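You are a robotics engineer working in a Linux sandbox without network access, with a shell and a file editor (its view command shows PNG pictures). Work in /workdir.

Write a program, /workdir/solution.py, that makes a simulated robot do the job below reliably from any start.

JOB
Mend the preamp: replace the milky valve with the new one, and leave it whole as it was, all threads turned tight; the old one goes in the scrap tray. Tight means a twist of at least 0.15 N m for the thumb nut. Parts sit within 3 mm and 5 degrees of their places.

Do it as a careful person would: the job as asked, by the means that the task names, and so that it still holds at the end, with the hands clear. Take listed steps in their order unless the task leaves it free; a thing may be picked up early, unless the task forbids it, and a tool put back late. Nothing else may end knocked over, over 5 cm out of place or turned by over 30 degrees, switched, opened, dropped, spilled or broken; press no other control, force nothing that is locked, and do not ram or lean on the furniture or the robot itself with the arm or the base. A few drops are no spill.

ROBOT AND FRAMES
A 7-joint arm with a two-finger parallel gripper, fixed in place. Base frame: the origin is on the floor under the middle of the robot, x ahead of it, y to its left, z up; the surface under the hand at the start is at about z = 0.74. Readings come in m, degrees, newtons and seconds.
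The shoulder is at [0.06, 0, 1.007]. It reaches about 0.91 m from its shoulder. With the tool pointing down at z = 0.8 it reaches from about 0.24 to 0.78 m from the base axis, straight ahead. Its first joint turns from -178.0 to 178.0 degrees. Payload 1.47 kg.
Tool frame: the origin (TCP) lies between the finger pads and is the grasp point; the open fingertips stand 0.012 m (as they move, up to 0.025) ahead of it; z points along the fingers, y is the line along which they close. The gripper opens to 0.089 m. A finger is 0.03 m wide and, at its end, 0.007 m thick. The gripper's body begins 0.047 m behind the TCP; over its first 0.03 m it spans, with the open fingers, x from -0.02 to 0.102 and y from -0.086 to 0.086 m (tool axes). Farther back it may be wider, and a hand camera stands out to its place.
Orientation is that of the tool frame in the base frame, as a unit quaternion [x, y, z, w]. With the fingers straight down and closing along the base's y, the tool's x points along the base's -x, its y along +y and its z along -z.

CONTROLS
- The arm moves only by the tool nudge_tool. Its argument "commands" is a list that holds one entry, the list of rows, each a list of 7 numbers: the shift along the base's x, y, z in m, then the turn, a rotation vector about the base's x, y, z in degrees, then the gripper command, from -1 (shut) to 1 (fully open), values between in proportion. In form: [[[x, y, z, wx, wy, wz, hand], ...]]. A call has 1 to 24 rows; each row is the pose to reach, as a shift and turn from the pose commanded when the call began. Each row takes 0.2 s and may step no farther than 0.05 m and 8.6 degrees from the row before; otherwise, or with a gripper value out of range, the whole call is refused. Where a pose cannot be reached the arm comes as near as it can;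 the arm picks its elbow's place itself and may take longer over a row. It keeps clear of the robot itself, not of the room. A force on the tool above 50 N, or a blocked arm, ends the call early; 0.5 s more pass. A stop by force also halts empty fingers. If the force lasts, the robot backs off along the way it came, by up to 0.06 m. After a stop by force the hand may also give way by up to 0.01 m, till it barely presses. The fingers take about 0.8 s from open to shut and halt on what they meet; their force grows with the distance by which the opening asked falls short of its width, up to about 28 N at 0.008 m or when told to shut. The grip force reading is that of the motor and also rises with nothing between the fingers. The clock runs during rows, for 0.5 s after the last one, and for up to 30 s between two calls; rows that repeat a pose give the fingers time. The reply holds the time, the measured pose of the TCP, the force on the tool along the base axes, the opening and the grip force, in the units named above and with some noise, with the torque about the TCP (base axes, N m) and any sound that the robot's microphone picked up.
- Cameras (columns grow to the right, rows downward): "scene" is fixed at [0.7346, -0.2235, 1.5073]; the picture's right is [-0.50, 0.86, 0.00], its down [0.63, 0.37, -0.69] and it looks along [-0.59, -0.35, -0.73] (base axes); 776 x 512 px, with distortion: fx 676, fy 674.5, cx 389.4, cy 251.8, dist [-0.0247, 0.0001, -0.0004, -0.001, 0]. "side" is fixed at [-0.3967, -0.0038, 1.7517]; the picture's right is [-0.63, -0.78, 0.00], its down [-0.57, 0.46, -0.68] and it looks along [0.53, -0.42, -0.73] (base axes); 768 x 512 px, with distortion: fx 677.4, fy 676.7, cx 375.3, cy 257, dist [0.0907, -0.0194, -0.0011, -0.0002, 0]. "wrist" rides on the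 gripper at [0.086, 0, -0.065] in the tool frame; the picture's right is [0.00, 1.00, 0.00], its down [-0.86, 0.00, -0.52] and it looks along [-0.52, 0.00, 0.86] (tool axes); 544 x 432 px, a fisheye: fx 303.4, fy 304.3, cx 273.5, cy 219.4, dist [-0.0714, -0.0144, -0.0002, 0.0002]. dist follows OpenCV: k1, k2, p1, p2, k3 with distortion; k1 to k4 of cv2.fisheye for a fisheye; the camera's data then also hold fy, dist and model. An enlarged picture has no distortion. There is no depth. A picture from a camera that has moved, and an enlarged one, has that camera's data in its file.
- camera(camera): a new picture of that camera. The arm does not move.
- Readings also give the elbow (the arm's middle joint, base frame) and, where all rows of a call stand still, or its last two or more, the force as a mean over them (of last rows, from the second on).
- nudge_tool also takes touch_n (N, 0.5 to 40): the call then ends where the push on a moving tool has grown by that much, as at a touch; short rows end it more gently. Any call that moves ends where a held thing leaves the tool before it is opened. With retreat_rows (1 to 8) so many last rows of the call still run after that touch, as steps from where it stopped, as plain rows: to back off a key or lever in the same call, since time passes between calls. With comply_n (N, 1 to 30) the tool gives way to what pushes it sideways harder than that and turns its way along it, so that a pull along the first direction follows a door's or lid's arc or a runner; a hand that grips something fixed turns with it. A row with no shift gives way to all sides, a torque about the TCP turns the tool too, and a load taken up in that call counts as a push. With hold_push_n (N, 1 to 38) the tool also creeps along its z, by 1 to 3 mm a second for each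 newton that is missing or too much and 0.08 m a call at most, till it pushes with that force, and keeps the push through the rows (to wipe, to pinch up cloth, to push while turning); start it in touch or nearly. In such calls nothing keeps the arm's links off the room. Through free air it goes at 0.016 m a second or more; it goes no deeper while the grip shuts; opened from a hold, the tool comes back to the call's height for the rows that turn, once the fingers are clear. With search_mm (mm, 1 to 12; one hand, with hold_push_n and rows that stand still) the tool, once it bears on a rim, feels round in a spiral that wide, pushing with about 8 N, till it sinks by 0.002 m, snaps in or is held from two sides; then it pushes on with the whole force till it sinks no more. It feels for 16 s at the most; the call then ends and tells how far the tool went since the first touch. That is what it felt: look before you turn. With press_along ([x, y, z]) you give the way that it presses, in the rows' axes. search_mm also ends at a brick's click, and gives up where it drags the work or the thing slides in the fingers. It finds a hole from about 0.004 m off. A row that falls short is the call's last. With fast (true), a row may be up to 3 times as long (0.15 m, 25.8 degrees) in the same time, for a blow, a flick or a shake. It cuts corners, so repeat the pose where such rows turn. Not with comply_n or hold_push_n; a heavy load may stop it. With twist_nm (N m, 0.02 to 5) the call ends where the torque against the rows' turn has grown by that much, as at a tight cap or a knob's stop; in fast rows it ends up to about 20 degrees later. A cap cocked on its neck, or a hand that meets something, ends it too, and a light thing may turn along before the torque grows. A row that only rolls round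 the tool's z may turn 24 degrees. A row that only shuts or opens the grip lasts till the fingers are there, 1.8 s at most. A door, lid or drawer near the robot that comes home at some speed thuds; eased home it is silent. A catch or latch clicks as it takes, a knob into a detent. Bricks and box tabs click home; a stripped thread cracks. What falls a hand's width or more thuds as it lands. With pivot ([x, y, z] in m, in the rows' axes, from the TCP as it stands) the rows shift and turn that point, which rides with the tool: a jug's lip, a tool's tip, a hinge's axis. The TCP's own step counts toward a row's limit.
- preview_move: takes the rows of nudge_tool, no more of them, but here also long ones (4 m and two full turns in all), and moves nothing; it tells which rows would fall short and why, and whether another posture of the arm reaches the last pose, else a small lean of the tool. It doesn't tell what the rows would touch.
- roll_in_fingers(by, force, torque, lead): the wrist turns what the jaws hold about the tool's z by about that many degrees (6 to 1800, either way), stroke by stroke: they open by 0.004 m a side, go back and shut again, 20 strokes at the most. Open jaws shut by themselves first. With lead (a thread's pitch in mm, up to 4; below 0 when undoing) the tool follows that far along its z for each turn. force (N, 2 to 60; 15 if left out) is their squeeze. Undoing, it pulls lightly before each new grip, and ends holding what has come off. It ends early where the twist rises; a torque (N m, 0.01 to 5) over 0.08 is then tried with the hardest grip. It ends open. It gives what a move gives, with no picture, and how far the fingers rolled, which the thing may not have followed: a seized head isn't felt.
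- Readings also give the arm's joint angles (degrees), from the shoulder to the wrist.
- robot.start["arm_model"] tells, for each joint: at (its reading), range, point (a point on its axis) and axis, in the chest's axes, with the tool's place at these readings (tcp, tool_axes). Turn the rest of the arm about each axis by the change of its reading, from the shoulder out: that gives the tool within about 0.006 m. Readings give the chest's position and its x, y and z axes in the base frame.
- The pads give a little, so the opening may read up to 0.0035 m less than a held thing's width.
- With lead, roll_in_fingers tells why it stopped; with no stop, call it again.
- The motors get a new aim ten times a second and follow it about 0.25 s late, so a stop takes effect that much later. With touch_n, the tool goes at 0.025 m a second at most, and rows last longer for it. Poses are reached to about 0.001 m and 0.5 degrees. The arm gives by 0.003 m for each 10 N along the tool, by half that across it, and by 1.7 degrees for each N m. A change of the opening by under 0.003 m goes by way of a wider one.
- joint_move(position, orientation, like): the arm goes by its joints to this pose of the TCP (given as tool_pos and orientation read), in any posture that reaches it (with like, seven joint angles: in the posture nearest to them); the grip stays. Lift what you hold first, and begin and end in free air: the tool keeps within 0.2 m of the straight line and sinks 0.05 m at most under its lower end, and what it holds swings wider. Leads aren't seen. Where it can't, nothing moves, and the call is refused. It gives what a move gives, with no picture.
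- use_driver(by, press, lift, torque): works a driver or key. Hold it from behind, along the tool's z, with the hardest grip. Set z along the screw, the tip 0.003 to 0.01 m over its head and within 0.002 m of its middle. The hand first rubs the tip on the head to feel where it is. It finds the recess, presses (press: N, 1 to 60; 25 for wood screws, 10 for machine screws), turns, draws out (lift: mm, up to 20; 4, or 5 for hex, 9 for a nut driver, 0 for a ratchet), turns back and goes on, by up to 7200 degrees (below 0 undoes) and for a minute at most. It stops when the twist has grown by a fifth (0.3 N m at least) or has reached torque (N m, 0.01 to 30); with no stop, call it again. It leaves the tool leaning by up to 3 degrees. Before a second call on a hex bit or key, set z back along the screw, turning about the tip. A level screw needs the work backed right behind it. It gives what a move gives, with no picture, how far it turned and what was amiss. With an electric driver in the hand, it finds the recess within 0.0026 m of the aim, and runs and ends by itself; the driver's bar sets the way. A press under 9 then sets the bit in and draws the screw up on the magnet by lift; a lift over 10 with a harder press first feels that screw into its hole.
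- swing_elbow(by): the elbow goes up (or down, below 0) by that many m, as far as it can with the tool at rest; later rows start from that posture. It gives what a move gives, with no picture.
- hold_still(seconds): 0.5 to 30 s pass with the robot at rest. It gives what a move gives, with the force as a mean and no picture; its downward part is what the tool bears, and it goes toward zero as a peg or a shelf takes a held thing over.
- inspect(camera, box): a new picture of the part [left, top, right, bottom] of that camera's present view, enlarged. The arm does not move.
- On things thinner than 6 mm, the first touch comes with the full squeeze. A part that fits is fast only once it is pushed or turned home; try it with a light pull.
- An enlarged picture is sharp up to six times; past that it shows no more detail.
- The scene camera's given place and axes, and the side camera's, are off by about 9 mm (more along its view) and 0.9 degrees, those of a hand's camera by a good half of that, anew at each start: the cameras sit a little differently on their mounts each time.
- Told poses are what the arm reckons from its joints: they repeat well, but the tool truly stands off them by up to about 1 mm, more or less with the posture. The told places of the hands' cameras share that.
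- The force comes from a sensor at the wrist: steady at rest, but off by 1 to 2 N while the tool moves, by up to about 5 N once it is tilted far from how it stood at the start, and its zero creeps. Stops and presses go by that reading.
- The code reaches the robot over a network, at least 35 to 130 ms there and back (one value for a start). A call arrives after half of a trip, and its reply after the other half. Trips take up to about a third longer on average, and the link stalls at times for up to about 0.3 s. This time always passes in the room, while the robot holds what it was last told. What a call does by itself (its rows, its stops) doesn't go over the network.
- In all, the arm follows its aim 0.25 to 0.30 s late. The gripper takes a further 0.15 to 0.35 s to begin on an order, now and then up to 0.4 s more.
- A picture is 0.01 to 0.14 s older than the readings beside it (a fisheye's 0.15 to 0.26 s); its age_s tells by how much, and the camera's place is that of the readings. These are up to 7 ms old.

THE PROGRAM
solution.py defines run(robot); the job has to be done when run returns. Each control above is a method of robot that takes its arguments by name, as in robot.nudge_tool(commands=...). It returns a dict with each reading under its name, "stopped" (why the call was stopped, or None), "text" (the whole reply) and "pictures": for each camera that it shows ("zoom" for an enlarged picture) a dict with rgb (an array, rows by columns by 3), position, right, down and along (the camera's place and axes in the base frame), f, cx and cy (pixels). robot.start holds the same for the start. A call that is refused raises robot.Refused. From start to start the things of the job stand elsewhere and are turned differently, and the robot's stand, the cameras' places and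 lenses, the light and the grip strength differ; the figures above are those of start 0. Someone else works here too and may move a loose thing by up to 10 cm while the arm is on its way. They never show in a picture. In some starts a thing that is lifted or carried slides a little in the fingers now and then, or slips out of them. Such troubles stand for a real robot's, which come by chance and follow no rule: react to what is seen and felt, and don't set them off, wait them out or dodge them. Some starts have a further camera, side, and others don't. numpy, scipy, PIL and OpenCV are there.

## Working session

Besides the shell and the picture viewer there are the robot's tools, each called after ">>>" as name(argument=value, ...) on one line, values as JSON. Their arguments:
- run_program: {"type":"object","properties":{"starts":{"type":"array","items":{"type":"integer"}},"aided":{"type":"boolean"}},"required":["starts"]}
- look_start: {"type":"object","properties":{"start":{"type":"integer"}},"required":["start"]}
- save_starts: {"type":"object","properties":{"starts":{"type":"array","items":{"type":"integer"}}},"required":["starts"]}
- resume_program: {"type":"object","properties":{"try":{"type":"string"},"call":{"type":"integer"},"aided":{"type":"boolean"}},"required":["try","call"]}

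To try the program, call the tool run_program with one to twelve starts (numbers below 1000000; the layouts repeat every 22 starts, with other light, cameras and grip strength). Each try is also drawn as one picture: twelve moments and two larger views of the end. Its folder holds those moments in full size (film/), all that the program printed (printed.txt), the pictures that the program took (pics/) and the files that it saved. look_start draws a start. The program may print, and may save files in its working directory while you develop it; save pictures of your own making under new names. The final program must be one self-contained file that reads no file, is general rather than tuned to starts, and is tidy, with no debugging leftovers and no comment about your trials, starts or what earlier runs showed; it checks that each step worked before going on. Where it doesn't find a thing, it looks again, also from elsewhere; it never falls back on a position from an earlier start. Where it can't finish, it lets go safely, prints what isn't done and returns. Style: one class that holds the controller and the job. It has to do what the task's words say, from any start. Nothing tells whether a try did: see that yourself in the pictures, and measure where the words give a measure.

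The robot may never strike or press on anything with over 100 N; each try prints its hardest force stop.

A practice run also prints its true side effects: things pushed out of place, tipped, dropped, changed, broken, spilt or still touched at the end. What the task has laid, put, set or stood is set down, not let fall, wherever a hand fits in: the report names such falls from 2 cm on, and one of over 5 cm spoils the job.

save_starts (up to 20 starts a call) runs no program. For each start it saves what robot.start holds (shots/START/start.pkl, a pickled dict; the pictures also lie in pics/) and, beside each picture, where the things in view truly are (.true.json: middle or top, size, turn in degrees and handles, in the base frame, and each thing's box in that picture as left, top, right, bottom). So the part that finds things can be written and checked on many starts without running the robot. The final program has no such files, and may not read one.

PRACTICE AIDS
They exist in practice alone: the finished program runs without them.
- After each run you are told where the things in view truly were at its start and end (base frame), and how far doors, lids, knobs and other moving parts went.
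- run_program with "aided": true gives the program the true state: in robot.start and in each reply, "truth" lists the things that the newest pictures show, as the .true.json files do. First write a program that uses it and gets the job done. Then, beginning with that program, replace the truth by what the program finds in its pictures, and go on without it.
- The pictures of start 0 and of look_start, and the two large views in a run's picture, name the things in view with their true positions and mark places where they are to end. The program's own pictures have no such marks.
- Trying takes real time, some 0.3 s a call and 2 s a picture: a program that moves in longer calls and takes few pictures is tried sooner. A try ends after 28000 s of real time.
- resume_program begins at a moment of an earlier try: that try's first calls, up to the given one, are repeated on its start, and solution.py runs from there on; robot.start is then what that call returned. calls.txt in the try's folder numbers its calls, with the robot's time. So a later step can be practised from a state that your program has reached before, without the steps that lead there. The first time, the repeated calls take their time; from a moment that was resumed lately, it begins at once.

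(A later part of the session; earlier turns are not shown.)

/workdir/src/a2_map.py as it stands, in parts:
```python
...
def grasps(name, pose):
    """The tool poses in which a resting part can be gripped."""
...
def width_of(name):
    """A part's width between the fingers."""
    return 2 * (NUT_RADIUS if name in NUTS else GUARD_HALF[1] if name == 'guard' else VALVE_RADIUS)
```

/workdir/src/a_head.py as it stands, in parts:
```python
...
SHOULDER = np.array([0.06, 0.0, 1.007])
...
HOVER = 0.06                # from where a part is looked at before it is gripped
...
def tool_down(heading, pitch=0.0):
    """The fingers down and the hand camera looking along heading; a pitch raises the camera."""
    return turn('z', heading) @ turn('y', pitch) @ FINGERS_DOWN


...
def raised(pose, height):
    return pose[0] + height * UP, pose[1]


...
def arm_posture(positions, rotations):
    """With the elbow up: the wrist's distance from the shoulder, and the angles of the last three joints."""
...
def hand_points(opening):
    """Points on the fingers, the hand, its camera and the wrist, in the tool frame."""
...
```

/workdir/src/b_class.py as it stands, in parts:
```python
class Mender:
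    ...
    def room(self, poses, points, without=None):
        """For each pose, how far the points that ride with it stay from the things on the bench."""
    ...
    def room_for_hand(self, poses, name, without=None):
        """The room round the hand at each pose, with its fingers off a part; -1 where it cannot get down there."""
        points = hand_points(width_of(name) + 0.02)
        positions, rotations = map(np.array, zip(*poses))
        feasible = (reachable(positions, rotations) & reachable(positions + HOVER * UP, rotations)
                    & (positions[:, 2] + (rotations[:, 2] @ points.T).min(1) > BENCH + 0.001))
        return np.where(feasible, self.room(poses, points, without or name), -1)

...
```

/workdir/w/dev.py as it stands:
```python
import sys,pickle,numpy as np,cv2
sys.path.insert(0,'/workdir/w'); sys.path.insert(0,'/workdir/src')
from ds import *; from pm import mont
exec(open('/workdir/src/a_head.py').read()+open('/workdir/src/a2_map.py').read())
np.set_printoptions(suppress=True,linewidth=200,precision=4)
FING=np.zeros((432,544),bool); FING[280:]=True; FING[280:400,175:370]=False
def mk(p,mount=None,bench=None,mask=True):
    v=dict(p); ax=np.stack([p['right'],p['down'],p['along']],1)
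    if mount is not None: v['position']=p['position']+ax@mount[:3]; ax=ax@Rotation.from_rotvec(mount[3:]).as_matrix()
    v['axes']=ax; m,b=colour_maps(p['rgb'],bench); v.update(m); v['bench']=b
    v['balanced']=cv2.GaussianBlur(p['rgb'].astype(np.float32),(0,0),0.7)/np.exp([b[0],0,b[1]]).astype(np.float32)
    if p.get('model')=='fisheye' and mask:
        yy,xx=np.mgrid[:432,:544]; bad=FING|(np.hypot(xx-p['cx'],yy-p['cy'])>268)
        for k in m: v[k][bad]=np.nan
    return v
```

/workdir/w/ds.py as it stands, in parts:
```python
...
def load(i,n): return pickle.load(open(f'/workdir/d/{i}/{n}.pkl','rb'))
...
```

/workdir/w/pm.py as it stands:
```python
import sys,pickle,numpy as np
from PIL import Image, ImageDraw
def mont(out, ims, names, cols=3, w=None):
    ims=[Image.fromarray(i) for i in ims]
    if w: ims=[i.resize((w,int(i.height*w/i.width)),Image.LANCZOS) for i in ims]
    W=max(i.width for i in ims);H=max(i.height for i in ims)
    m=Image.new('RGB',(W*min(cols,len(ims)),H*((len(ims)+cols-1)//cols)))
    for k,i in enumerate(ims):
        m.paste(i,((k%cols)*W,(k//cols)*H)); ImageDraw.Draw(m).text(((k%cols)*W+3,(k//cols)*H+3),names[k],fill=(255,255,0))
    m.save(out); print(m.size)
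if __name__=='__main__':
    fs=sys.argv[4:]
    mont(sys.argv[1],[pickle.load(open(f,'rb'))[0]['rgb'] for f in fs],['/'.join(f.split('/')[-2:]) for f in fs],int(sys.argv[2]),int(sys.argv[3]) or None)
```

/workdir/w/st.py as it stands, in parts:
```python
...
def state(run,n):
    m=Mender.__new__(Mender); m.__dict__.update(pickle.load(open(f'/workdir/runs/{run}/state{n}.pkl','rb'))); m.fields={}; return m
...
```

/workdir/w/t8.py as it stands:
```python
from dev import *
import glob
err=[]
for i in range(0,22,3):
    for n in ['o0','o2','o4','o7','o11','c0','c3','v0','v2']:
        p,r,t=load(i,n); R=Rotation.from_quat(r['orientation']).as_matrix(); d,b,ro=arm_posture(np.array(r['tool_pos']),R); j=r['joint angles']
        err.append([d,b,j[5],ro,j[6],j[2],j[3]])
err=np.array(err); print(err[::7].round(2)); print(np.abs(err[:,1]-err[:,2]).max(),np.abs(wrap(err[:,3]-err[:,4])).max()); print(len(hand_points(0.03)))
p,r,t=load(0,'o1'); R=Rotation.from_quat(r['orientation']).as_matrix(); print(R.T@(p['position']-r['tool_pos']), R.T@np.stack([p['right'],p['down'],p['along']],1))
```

```bash
cd /workdir && sed -n 430,843p src/b_class.py
```

```text
    # Handling

    def grip(self, name, pose):
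        """Shuts the fingers on a part that is in a pose."""
        self.set_fingers(0)
        require(abs(self.readings['opening'] - width_of(name)) < 0.005, f'the fingers missed the {name}')
        position, rotation = compose(invert(self.pose), pose)
        self.held, self.in_hand = name, (position * [1, 0, 1], rotation)
        self.fitted.discard(name)
        self.loose.pop(name, None)

    def release(self):
        """Notes that the held part is loose where it is; returns its name."""
        name, self.held = self.held, None
        self.loose[name] = compose(self.pose, self.in_hand)
        return name

    def let_go(self, gap=0.016):
        """Opens the fingers little by little, so that they flick nothing, and draws them up and away."""
        name = self.release()
        for step in (-0.0037, -0.0002, 0.0038, gap) if 'valve' in name else (0.003, gap):
            if width_of(name) + step > self.opening + 0.003:
                self.set_fingers(width_of(name) + step)
        self.move(raised(self.pose, HOVER), 0.02)

    def reach_down(self, grasp):
        for _ in range(2):
            self.move(grasp, 0.02, touch_n=5)
            if self.pose[0][2] < grasp[0][2] + 0.002:
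                return
        raise RuntimeError('the fingers met something on their way down')

    def pick_up(self, name, grasp=None):
        """Takes a loose part, watching it while the hand closes in."""
        require(self.loose[name], f'the {name} was not found')
        in_part = compose(invert(self.loose[name]), grasp or self.choose_grasp(name, self.loose[name]))
        self.opening = width_of(name) + 0.02
        self.travel(raised(compose(self.loose[name], in_part), HOVER))
        first = self.locate(name, [self.look()])
        self.move(raised(compose(first, in_part), 0.04))
        found = self.locate(name, [self.look()])
        require(np.linalg.norm(found[0] - first[0]) < 0.005, f'the {name} has moved')
        self.reach_down(compose(found, in_part))
        self.grip(name, found)
        self.move(raised(self.pose, 0.02), 0.01)

    def lower(self, target, force):
        """Lowers the held part toward a pose till it bears; returns how far above the pose that is."""
        goal, gaps = self.tool_for(raised(target, -0.006)), [1.0]
        for _ in range(4):
            stopped = self.move(goal, 0.0015, touch_n=force)
            gaps.append(self.gap_to(target))
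            if not stopped:
                self.shift(self.pose[0][2] - goal[0][2])
            if not stopped or gaps[-1] < 0.001 or gaps[-1] > gaps[-2] - 0.0005:
                break
        return gaps[-1]

    def gap_to(self, target):
        return compose(self.pose, self.in_hand)[0][2] - target[0][2]

    def bring_down(self, target):
        """Carries the held part to a resting pose and lets it bear there, gently."""
        self.travel(self.tool_for(raised(target, 0.035)))
        self.check_hand()
        self.move(self.tool_for(raised(target, 0.02)))
        self.move(self.tool_for(raised(target, 0.008)), 0.004, touch_n=3)
        require(self.lower(target, 3) < 0.009, f'the {self.held} met something on its way down')

    def park(self):
        """Sets the held part down on a free place of the bench: upright, if the hand can do that."""
        name = self.held
        angle = LYING if 'valve' in name and not can_stand(self.in_hand) else 0
        target = self.free_place(leaning(FINGERS_DOWN @ self.in_hand[1], angle))
        self.bring_down(target)
        self.let_go()
        height = resting_pose(name, target[1], BENCH * UP)[0][2]
        self.loose[name] = np.array([*self.loose[name][0][:2], height]), target[1]

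    def lay_in_tray(self):
        """Rests the held valve aslant on the tray's floor, and lets it swing flat between loosened fingers."""
        name, tray = self.held, self.loose['tray']
        poses = self.choose_way_into(tray)
        self.travel(self.tool_for(raised(poses[0], 0.06)))
        change = compose(self.locate('tray', [self.look()]), invert(tray))
        poses = [compose(change, pose) for pose in poses]
        self.bring_down(poses[0])
        if lean(poses[0][1]) < 80:
            self.set_fingers(width_of(name) - 0.0037)
            self.follow(self.swing(poses)[1:], touch_n=15)
        self.let_go(0.01)
        self.loose[name] = poses[-1]

    def over_seat(self, name, grasp):
        """Goes down round a fitted part with open fingers, after a look that the preamp has not moved."""
        self.opening = width_of(name) + 0.016
        self.travel(raised(grasp, HOVER))
        self.confirm_preamp(self.look())
        self.move(raised(grasp, 0.04))
        self.reach_down(grasp)

    def nut_grasp(self, name, roll):
        position = self.seat(name)[0] + NUT_GRIP * UP
        return position, tool_down(180 + bearing(position - SHOULDER) - roll)

    def take_out(self, name, grasp, steps, limit):
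        """Grips a fitted part and draws it up out of its seat."""
        self.over_seat(name, grasp)
        self.grip(name, self.seat(name))
        if not self.draw_up(steps, limit):
            self.let_go()
            self.note_fitted(name)
            raise RuntimeError(f'the {name} is caught')

    def wind_back(self, name, roll, height):
        """Opens the fingers round a nut, turns the wrist back and grips again; returns the idle twist reading."""
        self.set_fingers(width_of(name) + 0.01)
        idle = self.readings['moment'][2]
        self.twist(self.roll - roll, np.array([*self.seat(name)[0][:2], height]) - self.pose[0])
        idle = (idle + self.readings['moment'][2]) / 2
        self.set_fingers(0)
        require(abs(self.readings['opening'] - width_of(name)) < 0.004, f'the fingers missed the {name}')
        return idle

    def seat_held(self, target, force, miss):
        """Brings the held part down on its seat; where it stops by more than miss too high, feels for the way in."""
        gap = self.lower(target, force)
        if gap > miss:
            self.nudge([(0 * UP, 0 * UP)] * 2, hold_push_n=force, search_mm=4)
            gap = self.gap_to(target)
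        return gap

    # The job

    def take_off_nut(self, name):
        self.over_seat(name, self.nut_grasp(name, 140))
        lead = THREAD_PITCH * STROKE / 360
        for stroke in range(12):
            self.wind_back(name, STROKE / 2, self.seat(name)[0][2] + NUT_GRIP + min(stroke, 6) * lead)
            self.twist(STROKE, lead * UP)
            if stroke >= 4 and self.draw_up((0.003, 0.003, 0.004), 3.5):
                self.grip(name, (self.pose[0] - NUT_GRIP * UP, np.eye(3)))
                self.park()
                return
        raise RuntimeError(f'the {name} does not come off')

    def take_off_guard(self):
        self.take_out('guard', self.choose_grasp('guard', self.seat('guard')), (0.004, 0.005, 0.006), 7)
        self.move(raised(self.pose, 0.05), 0.015)
        self.park()

    def find_milky_valve(self):
        """Tells the valves apart by their domes, and keeps the milky one's seat for the new one."""
        names, views = ('good valve', 'old valve'), []
        for heading in (50, 130):
            self.face(moved(self.preamp, [0, 0, CHASSIS_TOP + 0.07]), bearing(self.preamp[1][:, 0]) + heading)
            views.append(self.look())
        self.confirm_preamp(views[-1])
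        dome = template('old valve')[0][-1][1]
        good, old = (np.nanmean(seen(views, 'light', moved(self.seat(name), dome))) for name in names)
        require(abs(good - old) > 0.5, 'neither valve looks milky')
        if good > old:
            self.seats.update(zip(names, (self.seats['old valve'], self.seats['good valve'])))
        self.seats['new valve'] = self.seats['old valve']

    def pull_valve(self, name, grasp):
        self.take_out(name, grasp, (0.004,) * 4, 16)

    def in_tray(self):
        """Whether the old valve rests inside the tray's rim."""
        if not (self.loose.get('old valve') and self.loose['tray']):
            return False
        ends = moved(compose(invert(self.loose['tray']), self.loose['old valve']), [0.01 * UP, 0.07 * UP])
        return (np.abs(ends[:, :2]) < TRAY_HALF).all()

    def see_tray(self):
        require(self.loose['tray'], 'the tray was not found')
        self.face(self.loose['tray'][0], heading_of(self.pose[1]), 0.18)
        self.locate('tray', [self.look()])

    def scrap_old_valve(self):
        name = 'old valve'
        if not self.in_tray():
            self.see_tray()
            if name in self.fitted:
                self.pull_valve(name, self.choose_grasp(name, self.seat(name)))
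            else:
                self.examine(name)
                self.pick_up(name)
            self.lay_in_tray()
        self.see_tray()
        self.locate(name, [self.look()], 0.02)
        require(self.in_tray(), 'the old valve is not in the tray')
        self.done.add(name)

    def examine(self, name):
        """Goes round a loose valve till its pose is sure; tells whether its stripe was seen."""
        require(self.loose[name], f'the {name} was not found')
        views, start = [], np.clip(self.roll, -135, 135)
        rolls = sorted((-135, -45, 45, 135), key=lambda roll: abs(roll - start))
        for roll in rolls:
            middle = moved(self.loose[name], 0.04 * UP)
            self.face(middle, 180 + bearing(middle - SHOULDER) - roll)
            views.append(self.look(middle, 0.07))
            if len(views) > 1:
                pose = self.locate(name, views)
                if name == 'old valve' or lean(pose[1]) > 45:
                    return False
                pose = with_stripe(views, pose)
                if pose:
                    self.loose[name] = pose
                    return True
        return False

    def suits_socket(self, grasp, pose):
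        """How well a grasp of the new valve clears its neighbours in the socket and shows its stripe, 0 to 1."""
        tool = compose(self.seat('new valve'), compose(invert(pose), grasp))
        heading = wrap(heading_of(tool[1]) - bearing(self.preamp[1][:, 0]))
        return (tilt_of(tool) < 5 and reachable(*tool)) * ramp(abs(abs(heading - 90) - 51), 11, 3)

    def fetch_new_valve(self):
        """Takes the new valve so that it can go straight into its socket, standing it elsewhere first if need be."""
        name = 'new valve'
        for _ in range(4):
            striped = self.examine(name)
            pose = self.loose[name]
            if lean(pose[1]) > 45:
                grasp = self.choose_grasp(name, pose, lambda grasp: suits_standing(grasp, pose))
            else:
                grasp = self.choose_grasp(name, pose, lambda grasp: (
                    striped * 1.5 * np.sqrt(self.suits_socket(grasp, pose)) - tilt_of(grasp) / 60))
            self.pick_up(name, grasp)
            if striped and self.suits_socket(grasp, pose) > 0:
                view = self.check_hand()
                angle = stripe_angle(view, compose(self.pose, self.in_hand))
                if angle is not None and abs(angle) < 12:
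                    self.in_hand = turned(self.in_hand, angle)
                    return
            self.park()
        raise RuntimeError('the new valve cannot be gripped for its socket')

    def insert_new_valve(self):
        name = 'new valve'
        target = self.seat(name)
        self.travel(self.tool_for(raised(target, 0.06)))
        self.confirm_preamp(self.look())
        socket = raised(target, SOCKET_TOP - CHASSIS_TOP)
        found, quality = fit_part([self.look(socket[0], 0.03)], 'socket', socket, socket,
                                  (0.001, 0.001, 0, 0, 0, 0), (0.003, 0.0015, 0.001, 0.0006))
        if quality > 0.5:
            target = target[0] + found[0] - socket[0], target[1]
        self.check_hand()
        self.move(self.tool_for(raised(target, 0.04)))
        self.move(self.tool_for(raised(target, 0.018)), 0.01, touch_n=5)
        self.sounds = []
        gap = self.seat_held(target, 10, 0.007)
        if gap < 0.009 and 'snap' not in self.sounds:
            gap = self.lower(target, 15)
        require('snap' in self.sounds or gap < 0.003, 'the new valve does not go into its socket')
        self.let_go()
        self.note_fitted(name)

    def note_fitted(self, name):
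        del self.loose[name]
        self.fitted.add(name)

    def note_loose(self, name, pose):
        self.fitted.remove(name)
        self.loose[name] = pose

    def fit_new_valve(self):
        """Plugs the new valve in, and again if its stripe, seen from the front, is not over the socket's mark."""
        name = 'new valve'
        if name not in self.fitted:
            self.fetch_new_valve()
            self.insert_new_valve()
        for _ in range(3):
            seat = self.seat(name)
            base = moved(seat, 0.022 * UP)
            self.face(base, bearing(seat[1][:, 0]) + 180)
            error = stripe_error(self.look(base, 0.035), seat)
            if error is not None and abs(error) < 2.8:
                self.done.add(name)
                return
            self.pull_valve(name, self.choose_grasp(name, seat, lambda grasp: 3 * self.suits_socket(grasp, seat)))
            require(error is not None, 'the stripe of the new valve is not in sight')
            self.in_hand = turned(self.in_hand, error)
            self.insert_new_valve()
        raise RuntimeError('the stripe of the new valve is not over the mark')

    def refit_guard(self):
        name = 'guard'
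        target = self.seat(name)
        if name not in self.fitted:
            self.face(moved(self.preamp, CHASSIS_TOP * UP), heading_of(self.pose[1]), 0.2)
            self.confirm_preamp(self.look())
            self.pick_up(name)
            self.travel(self.tool_for(raised(target, 0.08)))
            self.check_hand()
            self.move(self.tool_for(raised(target, 0.07)))
            self.move(self.tool_for(raised(target, 0.014)), 0.01, touch_n=5)
            require(self.seat_held(target, 5, 0.008) < 0.008, 'the guard does not go over the studs')
            self.let_go()
            self.note_fitted(name)
        else:
            self.travel(raised(self.choose_grasp(name, target), HOVER))
        found, quality = fit_part([self.look()], name, target, target, (0.002, 0.002, 0.004, 2, 2, 1),
                                  (0.006, 0.003, 0.002, 0.001))
        corners = part_points(name, 1.0)
        if quality < 0.4 or np.linalg.norm(moved(found, corners) - moved(target, corners), axis=1).max() > 0.004:
            self.note_loose(name, found)
            raise RuntimeError('the guard is not home')
        self.done.add(name)

    def start_nut(self, name):
        """Takes a nut and puts it on the end of its stud."""
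        self.face(self.seat(name)[0], heading_of(self.pose[1]), 0.1)
        self.confirm_preamp(self.look())
        self.pick_up(name)
        position = self.seat(name)[0] + 0.006 * UP
        tool = self.nut_grasp(name, -100)[1]
        self.travel(self.tool_for((position + 0.025 * UP, tool @ self.in_hand[1])))
        self.check_hand()
        target = position, tool @ self.in_hand[1]
        self.move(self.tool_for(raised(target, 0.009)))
        require(self.seat_held(target, 5, 0.003) < 0.003, f'the {name} does not go on its stud')
        self.note_fitted(self.release())

    def refit_nut(self, name):
        if name in self.fitted:
            self.over_seat(name, raised(self.nut_grasp(name, -140), 0.003))
        else:
            self.start_nut(name)
        height = self.pose[0][2]
        for _ in range(14):
            self.wind_back(name, -STROKE / 2, height)
            stopped = self.twist(-STROKE, -THREAD_PITCH * STROKE / 360 * UP, twist_nm=0.1)
            height = max(min(height, self.pose[0][2]), self.seat(name)[0][2] + NUT_GRIP)
            if stopped and self.tighten(name, height) >= TIGHT + 0.04:
                break
        else:
            raise RuntimeError(f'the {name} does not get tight')
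        self.set_fingers(width_of(name) + 0.014)
        self.move(raised(self.pose, HOVER), 0.02)
        self.done.add(name)

    def tighten(self, name, height):
        """Turns a nut on in small steps, with a new grip where the fingers slip; returns the twist that it took."""
        most = 0.0
        for _ in range(3):
            idle, twists = self.wind_back(name, min(self.roll - 7, 80), height), [0.0]
            while len(twists) < 15 and max(twists) - 0.08 < twists[-1] < WELL_TIGHT:
                self.twist(-4)
                twists.append(self.readings['moment'][2] - idle)
            most = max(most, *twists)
            if not 0.08 < most < WELL_TIGHT:
                break
        return most

    def stand_clear(self):
        """Sets down what is in the hand and goes up out of the way."""
        if self.held:
            if self.draw_up((0.004, 0.005, 0.006), 10):
                self.move(raised(self.pose, HOVER), 0.015)
                self.park()
            else:
                self.let_go()
        if self.opening == 0:
            self.set_fingers(self.readings['opening'] + 0.012)
        self.rise()

    def recover(self):
        """Gets back to an empty hand and a fresh map."""
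        self.stand_clear()
        self.set_fingers(FULL_OPENING)
        if not self.chart:
            self.find_preamp()
        self.survey()

    def steps_left(self):
        """What remains of the job, in order: its words, its method and that method's arguments."""
        mended = 'new valve' in self.done
        steps = [(not self.chart, 'find the preamp', self.recover),
                 *[(name in self.fitted and not mended, f'take off the {name}', self.take_off_nut, name) for name in NUTS],
                 ('guard' in self.fitted and not mended, 'take off the guard', self.take_off_guard),
                 ('new valve' not in self.seats, 'find the milky valve', self.find_milky_valve),
                 ('old valve' not in self.done, 'put the milky valve in the scrap tray', self.scrap_old_valve),
                 (not mended, 'fit the new valve', self.fit_new_valve),
                 ('guard' not in self.done, 'refit the guard', self.refit_guard),
                 *[(name not in self.done, f'refit and tighten the {name}', self.refit_nut, name) for name in NUTS]]
        return [step[1:] for step in steps if step[0]]

    def attempt(self, step, *arguments):
        """Runs a step and tells whether it worked."""
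        try:
            step(*arguments)
        except (RuntimeError, self.robot.Refused) as setback:
            print(f'Setback: {setback}.')
            return False
        return True

    def run(self):
        setbacks, worked = 0, True
        while self.steps_left() and setbacks < MOST_SETBACKS:
            worked = self.attempt(*self.steps_left()[0][1:]) if worked else self.attempt(self.recover)
            setbacks += not worked
        if not self.attempt(self.stand_clear):
            self.attempt(self.stand_clear)
        left = [step[0] for step in self.steps_left()]
        print(f'Not done: {"; ".join(left)}.' if left else 'The preamp is mended.')


def run(robot):
    Mender(robot).run()
```

```bash
cd /workdir && cat w/st.py w/ed.py w/sum.sh w/res.py; ls runs | tail -30; cat /tmp/t8.py
```

```text
import sys,pickle,numpy as np
exec(open('/workdir/src/a_head.py').read()+open('/workdir/src/a2_map.py').read()+open('/workdir/src/b_class.py').read())
np.set_printoptions(suppress=True,linewidth=200,precision=4)
def state(run,n):
    m=Mender.__new__(Mender); m.__dict__.update(pickle.load(open(f'/workdir/runs/{run}/state{n}.pkl','rb'))); m.fields={}; return m
def draw(m,name,poses,out='/tmp/a.png',box=None,sc=6,pts=None):
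    frame,heights,bare=m.chart; h=heights.copy()
    for n,p in m.parts().items():
        if n==name: continue
        q=moved(p,part_points(n,.0025)); np.maximum.at(h,cells(frame,q),q[:,2])
    im=cv2.applyColorMap(np.clip((h-BENCH)/.2*255,0,255).astype(np.uint8),cv2.COLORMAP_TURBO); im[(h==BENCH)&~bare]=90
    im=cv2.resize(im,None,fx=sc,fy=sc,interpolation=cv2.INTER_NEAREST)
    def P(q): l=(moved(invert(frame),q)[:,:2]-MAP_LOW)/CELL*sc+sc/2; return l.astype(int)
    if m.loose.get(name):
        for u in P(moved(m.loose[name],part_points(name,.004))): cv2.circle(im,tuple(map(int,u)),1,(255,255,255),-1)
    pts=hand_points(width_of(name)+.02) if pts is None else pts
    for g in poses:
        q=moved(g,pts); r=m.room([(np.zeros(3),np.eye(3))]*1,q[:1],name)
        rr=np.array([m.room([g],x[None],name)[0] for x in pts])
        for u,k,z in zip(P(q),rr,q[:,2]):
            if z<.8 or k<.004: cv2.circle(im,tuple(map(int,u)),2,(0,0,255) if k<.004 else (0,255,0),-1)
    if box: a=((np.array(box).reshape(2,2)-MAP_LOW)/CELL*sc).astype(int); im=im[a[0,1]:a[1,1],a[0,0]:a[1,0]]
    cv2.imwrite(out,im[::-1])
from pm import mont
def view(run,n,bench=None):
    v,r,t,p=pickle.load(open(f'/workdir/runs/{run}/v{n:03d}.pkl','rb'))
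    maps,b=colour_maps(v['rgb'],v['bench']); gains=np.exp([b[0],0,b[1]]).astype(np.float32)
    maps['balanced']=cv2.GaussianBlur(v['rgb'].astype(np.float32),(0,0),0.7)/gains
    for k,im in maps.items(): im[v['hidden']]=np.nan; v[k]=im
    v.update(readings=r,truth=t,preamp=p,n=n); return v
def tr(v,name): return [x for x in v['truth'] if x['name']==name and 'centre' in x]
import re
class F:
    def __init__(s,p): s.p='/workdir/src/'+p; s.s=open(s.p).read()
    def rep(s,a,b,n=1):
        assert s.s.count(a)>=1, ('missing',a); assert n==0 or s.s.count(a)==n, ('count',s.s.count(a),a); s.s=s.s.replace(a,b)
    def fn(s,name,text):
        """replace def name (method or function)"""
        m=re.search(r'^( *)def '+name+r'\(',s.s,re.M); assert m,name
        ind=len(m.group(1)); rest=s.s[m.end():]
        e=re.search(r'\n\n+(?= {0,%d}\S)'%ind,rest)
        end=m.end()+(e.start() if e else len(rest.rstrip('\n')))
        if text.strip(): s.s=s.s[:m.start()]+text.strip('\n')+s.s[end:]
        else: s.s=s.s[:m.start()]+s.s[end:].lstrip('\n')
    def save(s): open(s.p,'w').write(s.s)
#!/bin/bash
# summary of a batch: sum.sh 018
for d in $(ls -d /workdir/runs/$1_start* | sort -V); do echo "## $(basename $d) $(tail -2 $d/printed.txt | tr '\n' ' ' | cut -c1-150)"; grep -E 'SETBACK|tighten |search_mm|Traceback|crack|thud|left the|shatter' $d/log.txt | sed -e "s/RuntimeError//; s/'require'//" | cut -c1-${2:-210}; done
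import sys,base64,zlib
n=int(sys.argv[2]); b=base64.b64encode(zlib.compress(open(f'/workdir/runs/{sys.argv[1]}/state{n}.pkl','rb').read())).decode()
open('/workdir/solution.py','a').write(f'\nSTATE = ({n}, "{b}")\n')
018_start18
018_start2
018_start21
018_start4
018_start6
018_start9
019_start18
020_start11
020_start12
020_start13
020_start17
020_start2
020_start3
020_start5
020_start6
020_start7
020_start8
021_start8
022_start14
022_start15
022_start16
022_start19
022_start20
022_start22
022_start23
022_start26
022_start31
022_start32
022_start40
022_start43
import sys,glob,re; sys.path.insert(0,'/workdir/w')
import st
from st import *
D=[]
for f in sorted(glob.glob('/workdir/runs/02[02]_start*/f*_*valve.pkl')):
    run=f.split('/')[-2]; name,vs,pose,a,p,q=pickle.load(open(f,'rb'))
    if q<.6 or name=='old valve' or len(vs)>1: continue
    v=view(run,vs[-1]); ts=tr(v,'new valve')+tr(v,'milky valve')
    if not ts: continue
    t=min(ts,key=lambda t:np.linalg.norm(moved(p,.0425*UP)-t['centre']))
    if t['tilt']>0 or np.linalg.norm(moved(p,.0425*UP)-t['centre'])>.006: continue
    for k in ('wood','brass','red','teal','dark','white','light'): del v[k]
    D.append((name,v,np.array(t['centre']),a,p))
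src=open('/workdir/src/a_head.py').read(); fn=src[src.index('def valve_outline'):src.index('def find_edges')]
for dr,dd,dR in [(0,0,0),(.0005,.0005,0),(.0005,.0005,-.0002),(.001,.001,0),(.001,.001,-.0002),(.0005,.001,-.0002),(.001,.0005,-.0002)]:
    exec(fn.replace('arc(BASE_SPAN[0] * UP',f'arc((BASE_SPAN[0]+{dr}) * UP').replace('(VALVE_LENGTH - VALVE_RADIUS)',f'(VALVE_LENGTH+{dd} - VALVE_RADIUS)').replace('[(BASE_RADIUS, np',f'[(BASE_RADIUS+{dR}, np').replace('append((VALVE_RADIUS,',f'append((VALVE_RADIUS+{dR},'),st.__dict__)
    R={}
    for name,v,c,a,p in D:
        P=(c-.0421*UP,turn('z',bearing(p[1][:,0])))
        if name=='new valve': P[0][2]=BENCH
        p2,q=fit_part([v],name,P,*a); e=p2[0]-P[0]; u=unit((v['position']-c)*[1,1,0])
        R.setdefault(name,[]).append((e@u*1e3,e[2]*1e3,q,np.degrees(p2[1][:,2]@u)))
    print(dr,dd,dR,*[f'{k} n{len(x)} toward,z,q,lean {np.mean(x,0).round(2)} sd {np.std(x,0).round(2)}' for k,x in R.items()])
```

```bash
cd /workdir && cp -r src src_bak_1715 && grep -nE '==|SETBACK|chart|place|slipped' runs/022_start15/log.txt | cut -c1-220 | head -50; ls runs/022_start15/state*; echo; grep -nE '==|SETBACK|chart|place|slipped' runs/022_start16/log.txt | cut -c1-220 | tail -32;  ls runs/022_start16/state*
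```

```text
1:   0.0  == recover call 0
5:  47.4  chart tray at (-200.0,4.0,754.0) lean 0.0 err (1.3,4.9,0.0) tilt 0 yaw 1
6:  47.4  chart new valve at (228.0,-60.0,782.5) lean 0.0 err (2.9,-2.2,0.5) tilt 0 yaw -104
8:  47.4  == take_off_nut left nut call 33
27: 135.0  place left nut (-40.0,-160.0,756.0) h 60 room 52 arm [   0.29    0.39   24.18 -127.65]
33: 148.8  == take_off_nut right nut call 85
52: 236.7  place right nut (80.0,-140.0,756.0) h 30 room 40 arm [   0.28    0.88   23.75 -116.61]
58: 250.6  == take_off_guard call 137
62: 266.0  place guard (-200.0,-160.0,789.0) h 15 room 51 arm [  0.37   0.26  34.03 -63.34]
69: 281.0  == find_milky_valve call 158
71: 298.9  == scrap_old_valve call 166
92: 348.3  == fit_new_valve call 201
140: 479.2  == refit_guard call 294
144: 486.4  SETBACK RuntimeError('the guard is not where it was thought to be') ['refit_guard', 'pick_up', 'locate', 'locate', 'require'] call 300 view 48
145: 486.4  == recover call 300
147: 516.4  chart tray at (-196.0,4.0,754.0) lean 0.0
148: 516.4  chart left nut at (-40.0,-160.0,748.0) lean 0.0 err (0.5,0.6,0.0) tilt 0 yaw -76
149: 516.4  chart right nut at (80.0,-140.0,748.0) lean 0.0 err (0.7,0.7,0.0) tilt 0 yaw -61
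150: 516.4  chart guard at (-140.0,-236.0,764.5) lean 0.0 err (3.4,1.5,0.5) tilt 0 yaw 5
151: 516.4  chart old valve at (-203.4,5.8,754.5) lean 91.5 err (3.1,7.2,-4.5) tilt 92 yaw 9
153: 516.4  == refit_guard call 322
161: 537.6  SETBACK RuntimeError('the guard slipped out of the fingers') ['refit_guard', 'travel', 'move', 'follow', 'nudge', 'nudge'] call 334 view 60
162: 537.6  == recover call 334
164: 573.1  chart tray at (-200.0,4.0,754.0) lean 0.0
165: 573.1  chart left nut at (-40.0,-160.0,748.0) lean 0.0 err (0.5,0.6,0.0) tilt 0 yaw -76
166: 573.1  chart right nut at (80.0,-140.0,748.0) lean 0.0 err (0.7,0.7,0.0) tilt 0 yaw -61
167: 573.1  chart old valve at (-198.5,3.9,754.5) lean 91.5 err (1.2,2.4,-4.5) tilt 92 yaw 19
168: 573.1  chart guard at (-132.0,-260.0,764.5) lean 0.0 err (3.4,0.5,0.5) tilt 0 yaw 7
170: 573.1  == refit_guard call 358
172: 583.3  SETBACK RuntimeError('there is no room to grip the guard') ['refit_guard', 'pick_up', 'choose_grasp', 'choose_grasp', 'require'] call 363 view 70
173: 583.3  == recover call 363
175: 617.6  chart tray at (-200.0,4.0,754.0) lean 0.0
176: 617.6  chart left nut at (-40.0,-160.0,748.0) lean 0.0 err (0.5,0.6,0.0) tilt 0 yaw -76
177: 617.6  chart right nut at (80.0,-140.0,748.0) lean 0.0 err (0.7,0.7,0.0) tilt 0 yaw -61
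178: 617.6  chart old valve at (-203.4,5.8,754.5) lean 91.5 err (3.1,7.2,-4.5) tilt 92 yaw 9
179: 617.6  chart guard at (-132.0,-260.0,764.5) lean 0.0 err (3.4,0.5,0.5) tilt 0 yaw 7
181: 617.6  == refit_guard call 386
183: 623.8  SETBACK RuntimeError('there is no room to grip the guard') ['refit_guard', 'pick_up', 'choose_grasp', 'choose_grasp', 'require'] call 389 view 80
184: 623.8  == stand_clear call 389
runs/022_start15/state0.pkl
runs/022_start15/state137.pkl
runs/022_start15/state158.pkl
runs/022_start15/state166.pkl
runs/022_start15/state201.pkl
runs/022_start15/state294.pkl
runs/022_start15/state300.pkl
runs/022_start15/state322.pkl
runs/022_start15/state33.pkl
runs/022_start15/state334.pkl
runs/022_start15/state358.pkl
runs/022_start15/state363.pkl
runs/022_start15/state386.pkl
runs/022_start15/state389.pkl
runs/022_start15/state85.pkl

8:  51.7  == take_off_nut left nut call 32
27: 141.6  place left nut (-100.0,-140.0,756.0) h 60 room 47 arm [   0.33    0.12   26.59 -121.38]
33: 155.8  == take_off_nut right nut call 84
52: 248.1  place right nut (40.0,-140.0,756.0) h -0 room 36 arm [  0.29   0.3   24.18 -81.47]
58: 263.2  == take_off_guard call 136
62: 283.6  place guard (-220.0,-220.0,789.0) h 45 room 94 arm [  0.34   0.45  31.9  -86.66]
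68: 298.6  == find_milky_valve call 158
70: 312.4  == scrap_old_valve call 164
90: 363.4  == fit_new_valve call 199
117: 430.4  == refit_guard call 242
130: 461.3  == refit_nut left nut call 263
158: 559.1  == refit_nut right nut call 316
164: 568.0  SETBACK RuntimeError('the right nut is not where it was thought to be') ['refit_nut', 'start_nut', 'pick_up', 'locate', 'locate', 'require'] call 324 view 50
165: 568.0  == recover call 324
167: 602.3  chart tray at (-200.0,-12.0,754.0) lean 0.0
168: 602.3  chart right nut at (68.0,-228.0,748.0) lean 0.0 err (0.2,-0.8,0.0) tilt 0 yaw -31
169: 602.3  chart old valve at (-205.2,-7.2,754.5) lean 91.5 err (1.9,5.6,-4.5) tilt 92 yaw 11
171: 602.3  == refit_nut right nut call 346
173: 608.9  SETBACK RuntimeError('there is no room to grip the right nut') ['refit_nut', 'start_nut', 'pick_up', 'choose_grasp', 'choose_grasp', 'require'] call 349 view 60
174: 608.9  == recover call 349
176: 644.9  chart tray at (-200.0,-12.0,754.0) lean 0.0
177: 644.9  chart right nut at (68.0,-228.0,748.0) lean 0.0 err (0.2,-0.8,0.0) tilt 0 yaw -31
178: 644.9  chart old valve at (-205.2,-7.2,754.5) lean 91.5 err (1.9,5.6,-4.5) tilt 92 yaw 11
180: 644.9  == refit_nut right nut call 372
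182: 651.1  SETBACK RuntimeError('there is no room to grip the right nut') ['refit_nut', 'start_nut', 'pick_up', 'choose_grasp', 'choose_grasp', 'require'] call 375 view 70
183: 651.1  == recover call 375
185: 686.3  chart tray at (-200.0,-12.0,754.0) lean 0.0
186: 686.3  chart right nut at (68.0,-228.0,748.0) lean 0.0 err (0.2,-0.8,0.0) tilt 0 yaw -31
187: 686.3  chart old valve at (-205.2,-7.2,754.5) lean 91.5 err (1.9,5.6,-4.5) tilt 92 yaw 11
189: 686.3  == refit_nut right nut call 398
191: 692.9  SETBACK RuntimeError('there is no room to grip the right nut') ['refit_nut', 'start_nut', 'pick_up', 'choose_grasp', 'choose_grasp', 'require'] call 401 view 80
192: 692.9  == stand_clear call 401
runs/022_start16/state0.pkl
runs/022_start16/state136.pkl
runs/022_start16/state158.pkl
runs/022_start16/state164.pkl
runs/022_start16/state199.pkl
runs/022_start16/state242.pkl
runs/022_start16/state263.pkl
runs/022_start16/state316.pkl
runs/022_start16/state32.pkl
runs/022_start16/state324.pkl
runs/022_start16/state346.pkl
runs/022_start16/state349.pkl
runs/022_start16/state372.pkl
runs/022_start16/state375.pkl
runs/022_start16/state398.pkl
runs/022_start16/state401.pkl
runs/022_start16/state84.pkl
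```

```bash
cd /workdir && cat w/lay.py | head -40; python w/lay.py 2>/dev/null | cut -c1-200 | head -30
```

```text
from dev import *
for i in range(22):
    T=truth(i); g=T['valve guard']; G=np.array([*g['centre'][:2],0]); yaw=g['yaw']; L=lambda p:(turn('z',-yaw)@(np.array(p)-G))[:2]
    sh=L(SHOULDER)
    o=f"{i:2d} sh({sh[0]:+.2f},{sh[1]:+.2f}) az{bearing(G-SHOULDER):5.0f} "
    for n in ['new valve','scrap tray','valve holder','pop shield']:
        t=T.get(n)
        if t: p=L(t['centre']); o+=f"| {n[:7]} ({p[0]:+.3f},{p[1]:+.3f}) y{wrap(t['yaw']-yaw):5.0f} "+(f"t{t['tilt']} r{np.hypot(*(np.array(t['centre'])-SHOULDER)[:2]):.2f}" if n=='new valve' else '')
    print(o)
 0 sh(+0.13,-0.51) az  -75 | new val (+0.118,-0.161) y  -72 t0 r0.35| scrap t (-0.190,+0.031) y   13 | valve h (+0.202,-0.061) y   31 | pop shi (+0.325,+0.029) y   50 
 1 sh(+0.15,-0.56) az  -30 | new val (+0.124,-0.069) y  -67 t92 r0.50| scrap t (-0.189,+0.023) y  -27 | valve h (+0.055,-0.136) y   23 | pop shi (+0.325,+0.029) y   50 
 2 sh(+0.15,-0.56) az  -30 | new val (+0.066,-0.191) y  -93 t0 r0.38| scrap t (-0.191,-0.041) y   10 | valve h (+0.194,-0.025) y  -10 | pop shi (+0.325,+0.029) y   50 
 3 sh(+0.15,-0.56) az  -30 | new val (+0.088,-0.097) y -101 t0 r0.47| scrap t (-0.191,+0.034) y   -2 | valve h (+0.178,+0.098) y  -26 | pop shi (+0.325,+0.029) y   50 
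 4 sh(+0.14,-0.50) az   16 | new val (-0.158,-0.131) y  138 t0 r0.47| scrap t (-0.183,+0.119) y   -7 | valve h (+0.198,+0.098) y   18 | pop shi (+0.325,+0.029) y   50 
 5 sh(+0.18,-0.56) az  -72 | new val (+0.096,-0.173) y  119 t0 r0.39| scrap t (-0.188,+0.010) y  -12 | valve h (+0.218,-0.018) y  -19 | pop shi (+0.325,+0.029) y   50 
 6 sh(+0.15,-0.61) az  -31 | new val (+0.235,-0.195) y   31 t92 r0.43| scrap t (-0.175,+0.019) y   -2 | valve h (+0.178,-0.115) y   35 | pop shi (+0.325,+0.028) y   50 
 7 sh(+0.20,-0.61) az  -27 | new val (+0.177,-0.013) y  100 t0 r0.60| scrap t (-0.174,-0.044) y   -9 | valve h (+0.127,-0.117) y   -1 | pop shi (+0.325,+0.029) y   50 
 8 sh(+0.09,-0.50) az   11 | new val (+0.224,-0.049) y   79 t0 r0.47| scrap t (-0.195,+0.059) y   16 | valve h (+0.062,-0.138) y    0 | pop shi (+0.325,+0.029) y   50 
 9 sh(-0.06,-0.61) az   39 | new val (+0.158,-0.001) y  121 t0 r0.65| scrap t (-0.206,+0.059) y  -14 | valve h (+0.106,-0.088) y   -4 | pop shi (+0.325,+0.028) y   50 
10 sh(+0.15,-0.56) az  -30 | new val (+0.035,+0.180) y   39 t0 r0.75| scrap t (-0.211,+0.042) y    2 | valve h (+0.182,-0.009) y   17 | pop shi (+0.325,+0.029) y   50 
11 sh(+0.05,-0.61) az  -40 | new val (+0.243,+0.008) y   68 t0 r0.65| scrap t (-0.174,-0.064) y    5 | valve h (+0.144,-0.118) y  -11 | pop shi (+0.325,+0.029) y   50 
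12 sh(+0.18,-0.51) az  -70 | new val (+0.020,-0.165) y -161 t0 r0.38| scrap t (-0.190,+0.043) y    5 | valve h (+0.216,-0.041) y  -30 | pop shi (+0.325,+0.029) y   50 
13 sh(+0.13,-0.56) az  -76 | new val (+0.126,-0.161) y   88 t0 r0.40| scrap t (-0.201,-0.042) y -180 | valve h (+0.174,+0.020) y    5 | pop shi (+0.325,+0.029) y   50 
14 sh(+0.00,-0.61) az  -45 | new val (+0.202,+0.035) y  100 t0 r0.68| scrap t (-0.165,+0.038) y    1 | valve h (+0.199,-0.047) y   36 | pop shi (+0.325,+0.028) y   50 
15 sh(+0.09,-0.50) az   11 | new val (+0.225,-0.062) y -166 t0 r0.45| scrap t (-0.196,+0.003) y    9 | valve h (+0.187,+0.050) y   17 | pop shi (+0.325,+0.029) y   50 
16 sh(+0.09,-0.50) az   11 | new val (+0.247,-0.072) y  -46 t0 r0.45| scrap t (-0.198,-0.011) y   27 | valve h (+0.166,+0.111) y   12 | pop shi (+0.325,+0.029) y   50 
17 sh(-0.30,-0.56) az  -73 | new val (+0.170,-0.117) y -107 t0 r0.65| scrap t (-0.167,+0.035) y   11 | valve h (+0.185,+0.103) y    8 | pop shi (+0.325,+0.029) y   50 
18 sh(+0.00,-0.61) az  -45 | new val (+0.129,+0.084) y  104 t0 r0.71| scrap t (-0.199,-0.045) y    9 | valve h (+0.155,-0.021) y  -30 | pop shi (+0.325,+0.028) y   50 
19 sh(+0.05,-0.56) az  -40 | new val (+0.160,+0.013) y -180 t0 r0.59| scrap t (-0.167,+0.025) y   -3 | valve h (+0.052,-0.098) y  -26 | pop shi (+0.326,+0.029) y   50 
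20 sh(+0.13,-0.51) az  -75 | new val (+0.194,+0.016) y   40 t0 r0.53| scrap t (-0.186,-0.066) y  -22 | valve h (+0.159,+0.107) y  -28 | pop shi (+0.325,+0.029) y   50 
21 sh(+0.10,-0.56) az  -35 | new val (-0.002,-0.117) y   25 t0 r0.46| scrap t (-0.179,-0.013) y   13 | valve h (+0.162,+0.035) y  -27 | pop shi (+0.325,+0.029) y   50 
```

```bash
cd /workdir && cat > /tmp/a1.py <<'E'
import sys; sys.path.insert(0,'/workdir/w')
from st import *
for run,n,name in (('022_start15',358,'guard'),('022_start16',346,'right nut')):
    m=state(run,n); p=m.loose[name]; G=grasps(name,p)
    print(run, 'r',np.hypot(*(p[0]-SHOULDER)[:2]))
    for g in G[::max(1,len(G)//8)]:
        print(np.round(arm_posture(*g),3), np.round(arm_posture(*raised(g,HOVER)),3), m.room([g],hand_points(width_of(name)+.02),name), m.room_for_hand([g],name))
print([ (j['range']) for j in pickle.load(open('/workdir/shots/0/start.pkl','rb'))['arm_model']['joints']] if 0 else pickle.load(open('/workdir/shots/0/start.pkl','rb'))['arm_model'])
for r in (.15,.18,.2,.22,.24,.26,.28,.3,.33,.36):
    print(r,[np.round(arm_posture(np.array([.06+r,0,z]),tool_down(180))[:3],2).tolist() for z in (.767,.8,.86,.95,1.05,1.16)])
E
python /tmp/a1.py
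```

```text
022_start15 r 0.3280667155420042
[  0.254   0.     28.412 -66.177] [  0.269   0.     41.912 -66.177] [0.0126] [-1.]
[  0.254   0.     28.412 113.823] [  0.269   0.     41.912 113.823] [0.0126] [-1.]
022_start16 r 0.2696233016774315
[   0.194    0.      21.401 -174.205] [   0.205    0.      38.548 -174.205] [0.14] [-1.]
[  0.194   0.     21.401 141.795] [  0.205   0.     38.548 141.795] [0.116] [-1.]
[ 0.194  0.    21.401 97.795] [ 0.205  0.    38.548 97.795] [0.1109] [-1.]
[ 0.194  0.    21.401 53.795] [ 0.205  0.    38.548 53.795] [0.116] [-1.]
[ 0.194  0.    21.401  9.795] [ 0.205  0.    38.548  9.795] [0.0824] [-1.]
[  0.194   0.     21.401 -34.205] [  0.205   0.     38.548 -34.205] [0.0998] [-1.]
[  0.194   0.     21.401 -78.205] [  0.205   0.     38.548 -78.205] [0.1109] [-1.]
[   0.194    0.      21.401 -122.205] [   0.205    0.      38.548 -122.205] [0.1158] [-1.]
[   0.194    0.      21.401 -166.205] [   0.205    0.      38.548 -166.205] [0.132] [-1.]
{'at': [-24.76, -11.55, -19.2, 97.56, -3.78, 93.37, 136.21], 'range': [[-175.0, 175.0], [-116.0, 118.0], [-175.0, 175.0], [-3.0, 181.0], [-175.0, 175.0], [-95.0, 178.0], [-175.0, 175.0]], 'point': [[0.06, 0.0, 0.0], [0.06, 0.0, 0.0], [0.0067, 0.0246, 0.2871], [0.0436, -0.0114, 0.297], [0.2835, -0.2487, 0.3943], [0.2835, -0.2487, 0.3943], [0.3383, -0.3013, 0.2973]], 'axis': [[0.0, 0.0, 1.0], [0.4189, 0.908, 0.0], [-0.1819, 0.0839, 0.9797], [0.6881, 0.7226, 0.0659], [0.7202, -0.6912, 0.0587], [0.6924, 0.7215, 0.0001], [0.0, 0.0002, -1.0]], 'slides': [False, False, False, False, False, False, False], 'tcp': [0.3383, -0.3013, 0.1475], 'tool_axes': [[-1.0, 0.0005, 0.0], [0.0005, 1.0, 0.0002], [0.0, 0.0002, -1.0]]}
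0.15 [[0.07, 0.0, 42.57], [0.08, 0.0, 60.26], [0.12, 0.0, 75.58], [0.2, 0.0, 88.03], [0.3, 0.0, 99.1], [0.41, 0.0, 111.19]]
0.18 [[0.1, 0.0, 29.31], [0.11, 0.0, 45.05], [0.14, 0.0, 64.16], [0.22, 0.0, 80.88], [0.31, 0.0, 94.24], [0.41, 0.0, 107.69]]
0.2 [[0.12, 0.0, 25.33], [0.13, 0.0, 39.3], [0.16, 0.0, 58.45], [0.23, 0.0, 76.75], [0.32, 0.0, 91.3], [0.42, 0.0, 105.55]]
0.22 [[0.14, 0.0, 23.08], [0.15, 0.0, 35.51], [0.18, 0.0, 53.98], [0.24, 0.0, 73.13], [0.32, 0.0, 88.62], [0.43, 0.0, 103.58]]
0.24 [[0.16, 0.0, 21.86], [0.17, 0.0, 33.01], [0.19, 0.0, 50.54], [0.25, 0.0, 70.01], [0.33, 0.0, 86.2], [0.43, 0.0, 101.78]]
0.26 [[0.18, 0.0, 21.33], [0.19, 0.0, 31.42], [0.21, 0.0, 47.94], [0.26, 0.0, 67.37], [0.34, 0.0, 84.05], [0.44, 0.0, 100.15]]
0.28 [[0.2, 0.0, 21.28], [0.21, 0.0, 30.47], [0.23, 0.0, 46.0], [0.28, 0.0, 65.17], [0.35, 0.0, 82.16], [0.45, 0.0, 98.71]]
0.3 [[0.22, 0.0, 21.58], [0.23, 0.0, 30.02], [0.25, 0.0, 44.62], [0.29, 0.0, 63.38], [0.37, 0.0, 80.54], [0.46, 0.0, 97.46]]
0.33 [[0.25, 0.0, 22.53], [0.26, 0.0, 30.04], [0.27, 0.0, 43.38], [0.32, 0.0, 61.37], [0.39, 0.0, 78.59], [0.47, 0.0, 95.95]]
0.36 [[0.28, 0.0, 23.91], [0.29, 0.0, 30.68], [0.3, 0.0, 42.92], [0.34, 0.0, 60.1], [0.41, 0.0, 77.19], [0.49, 0.0, 94.88]]
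```

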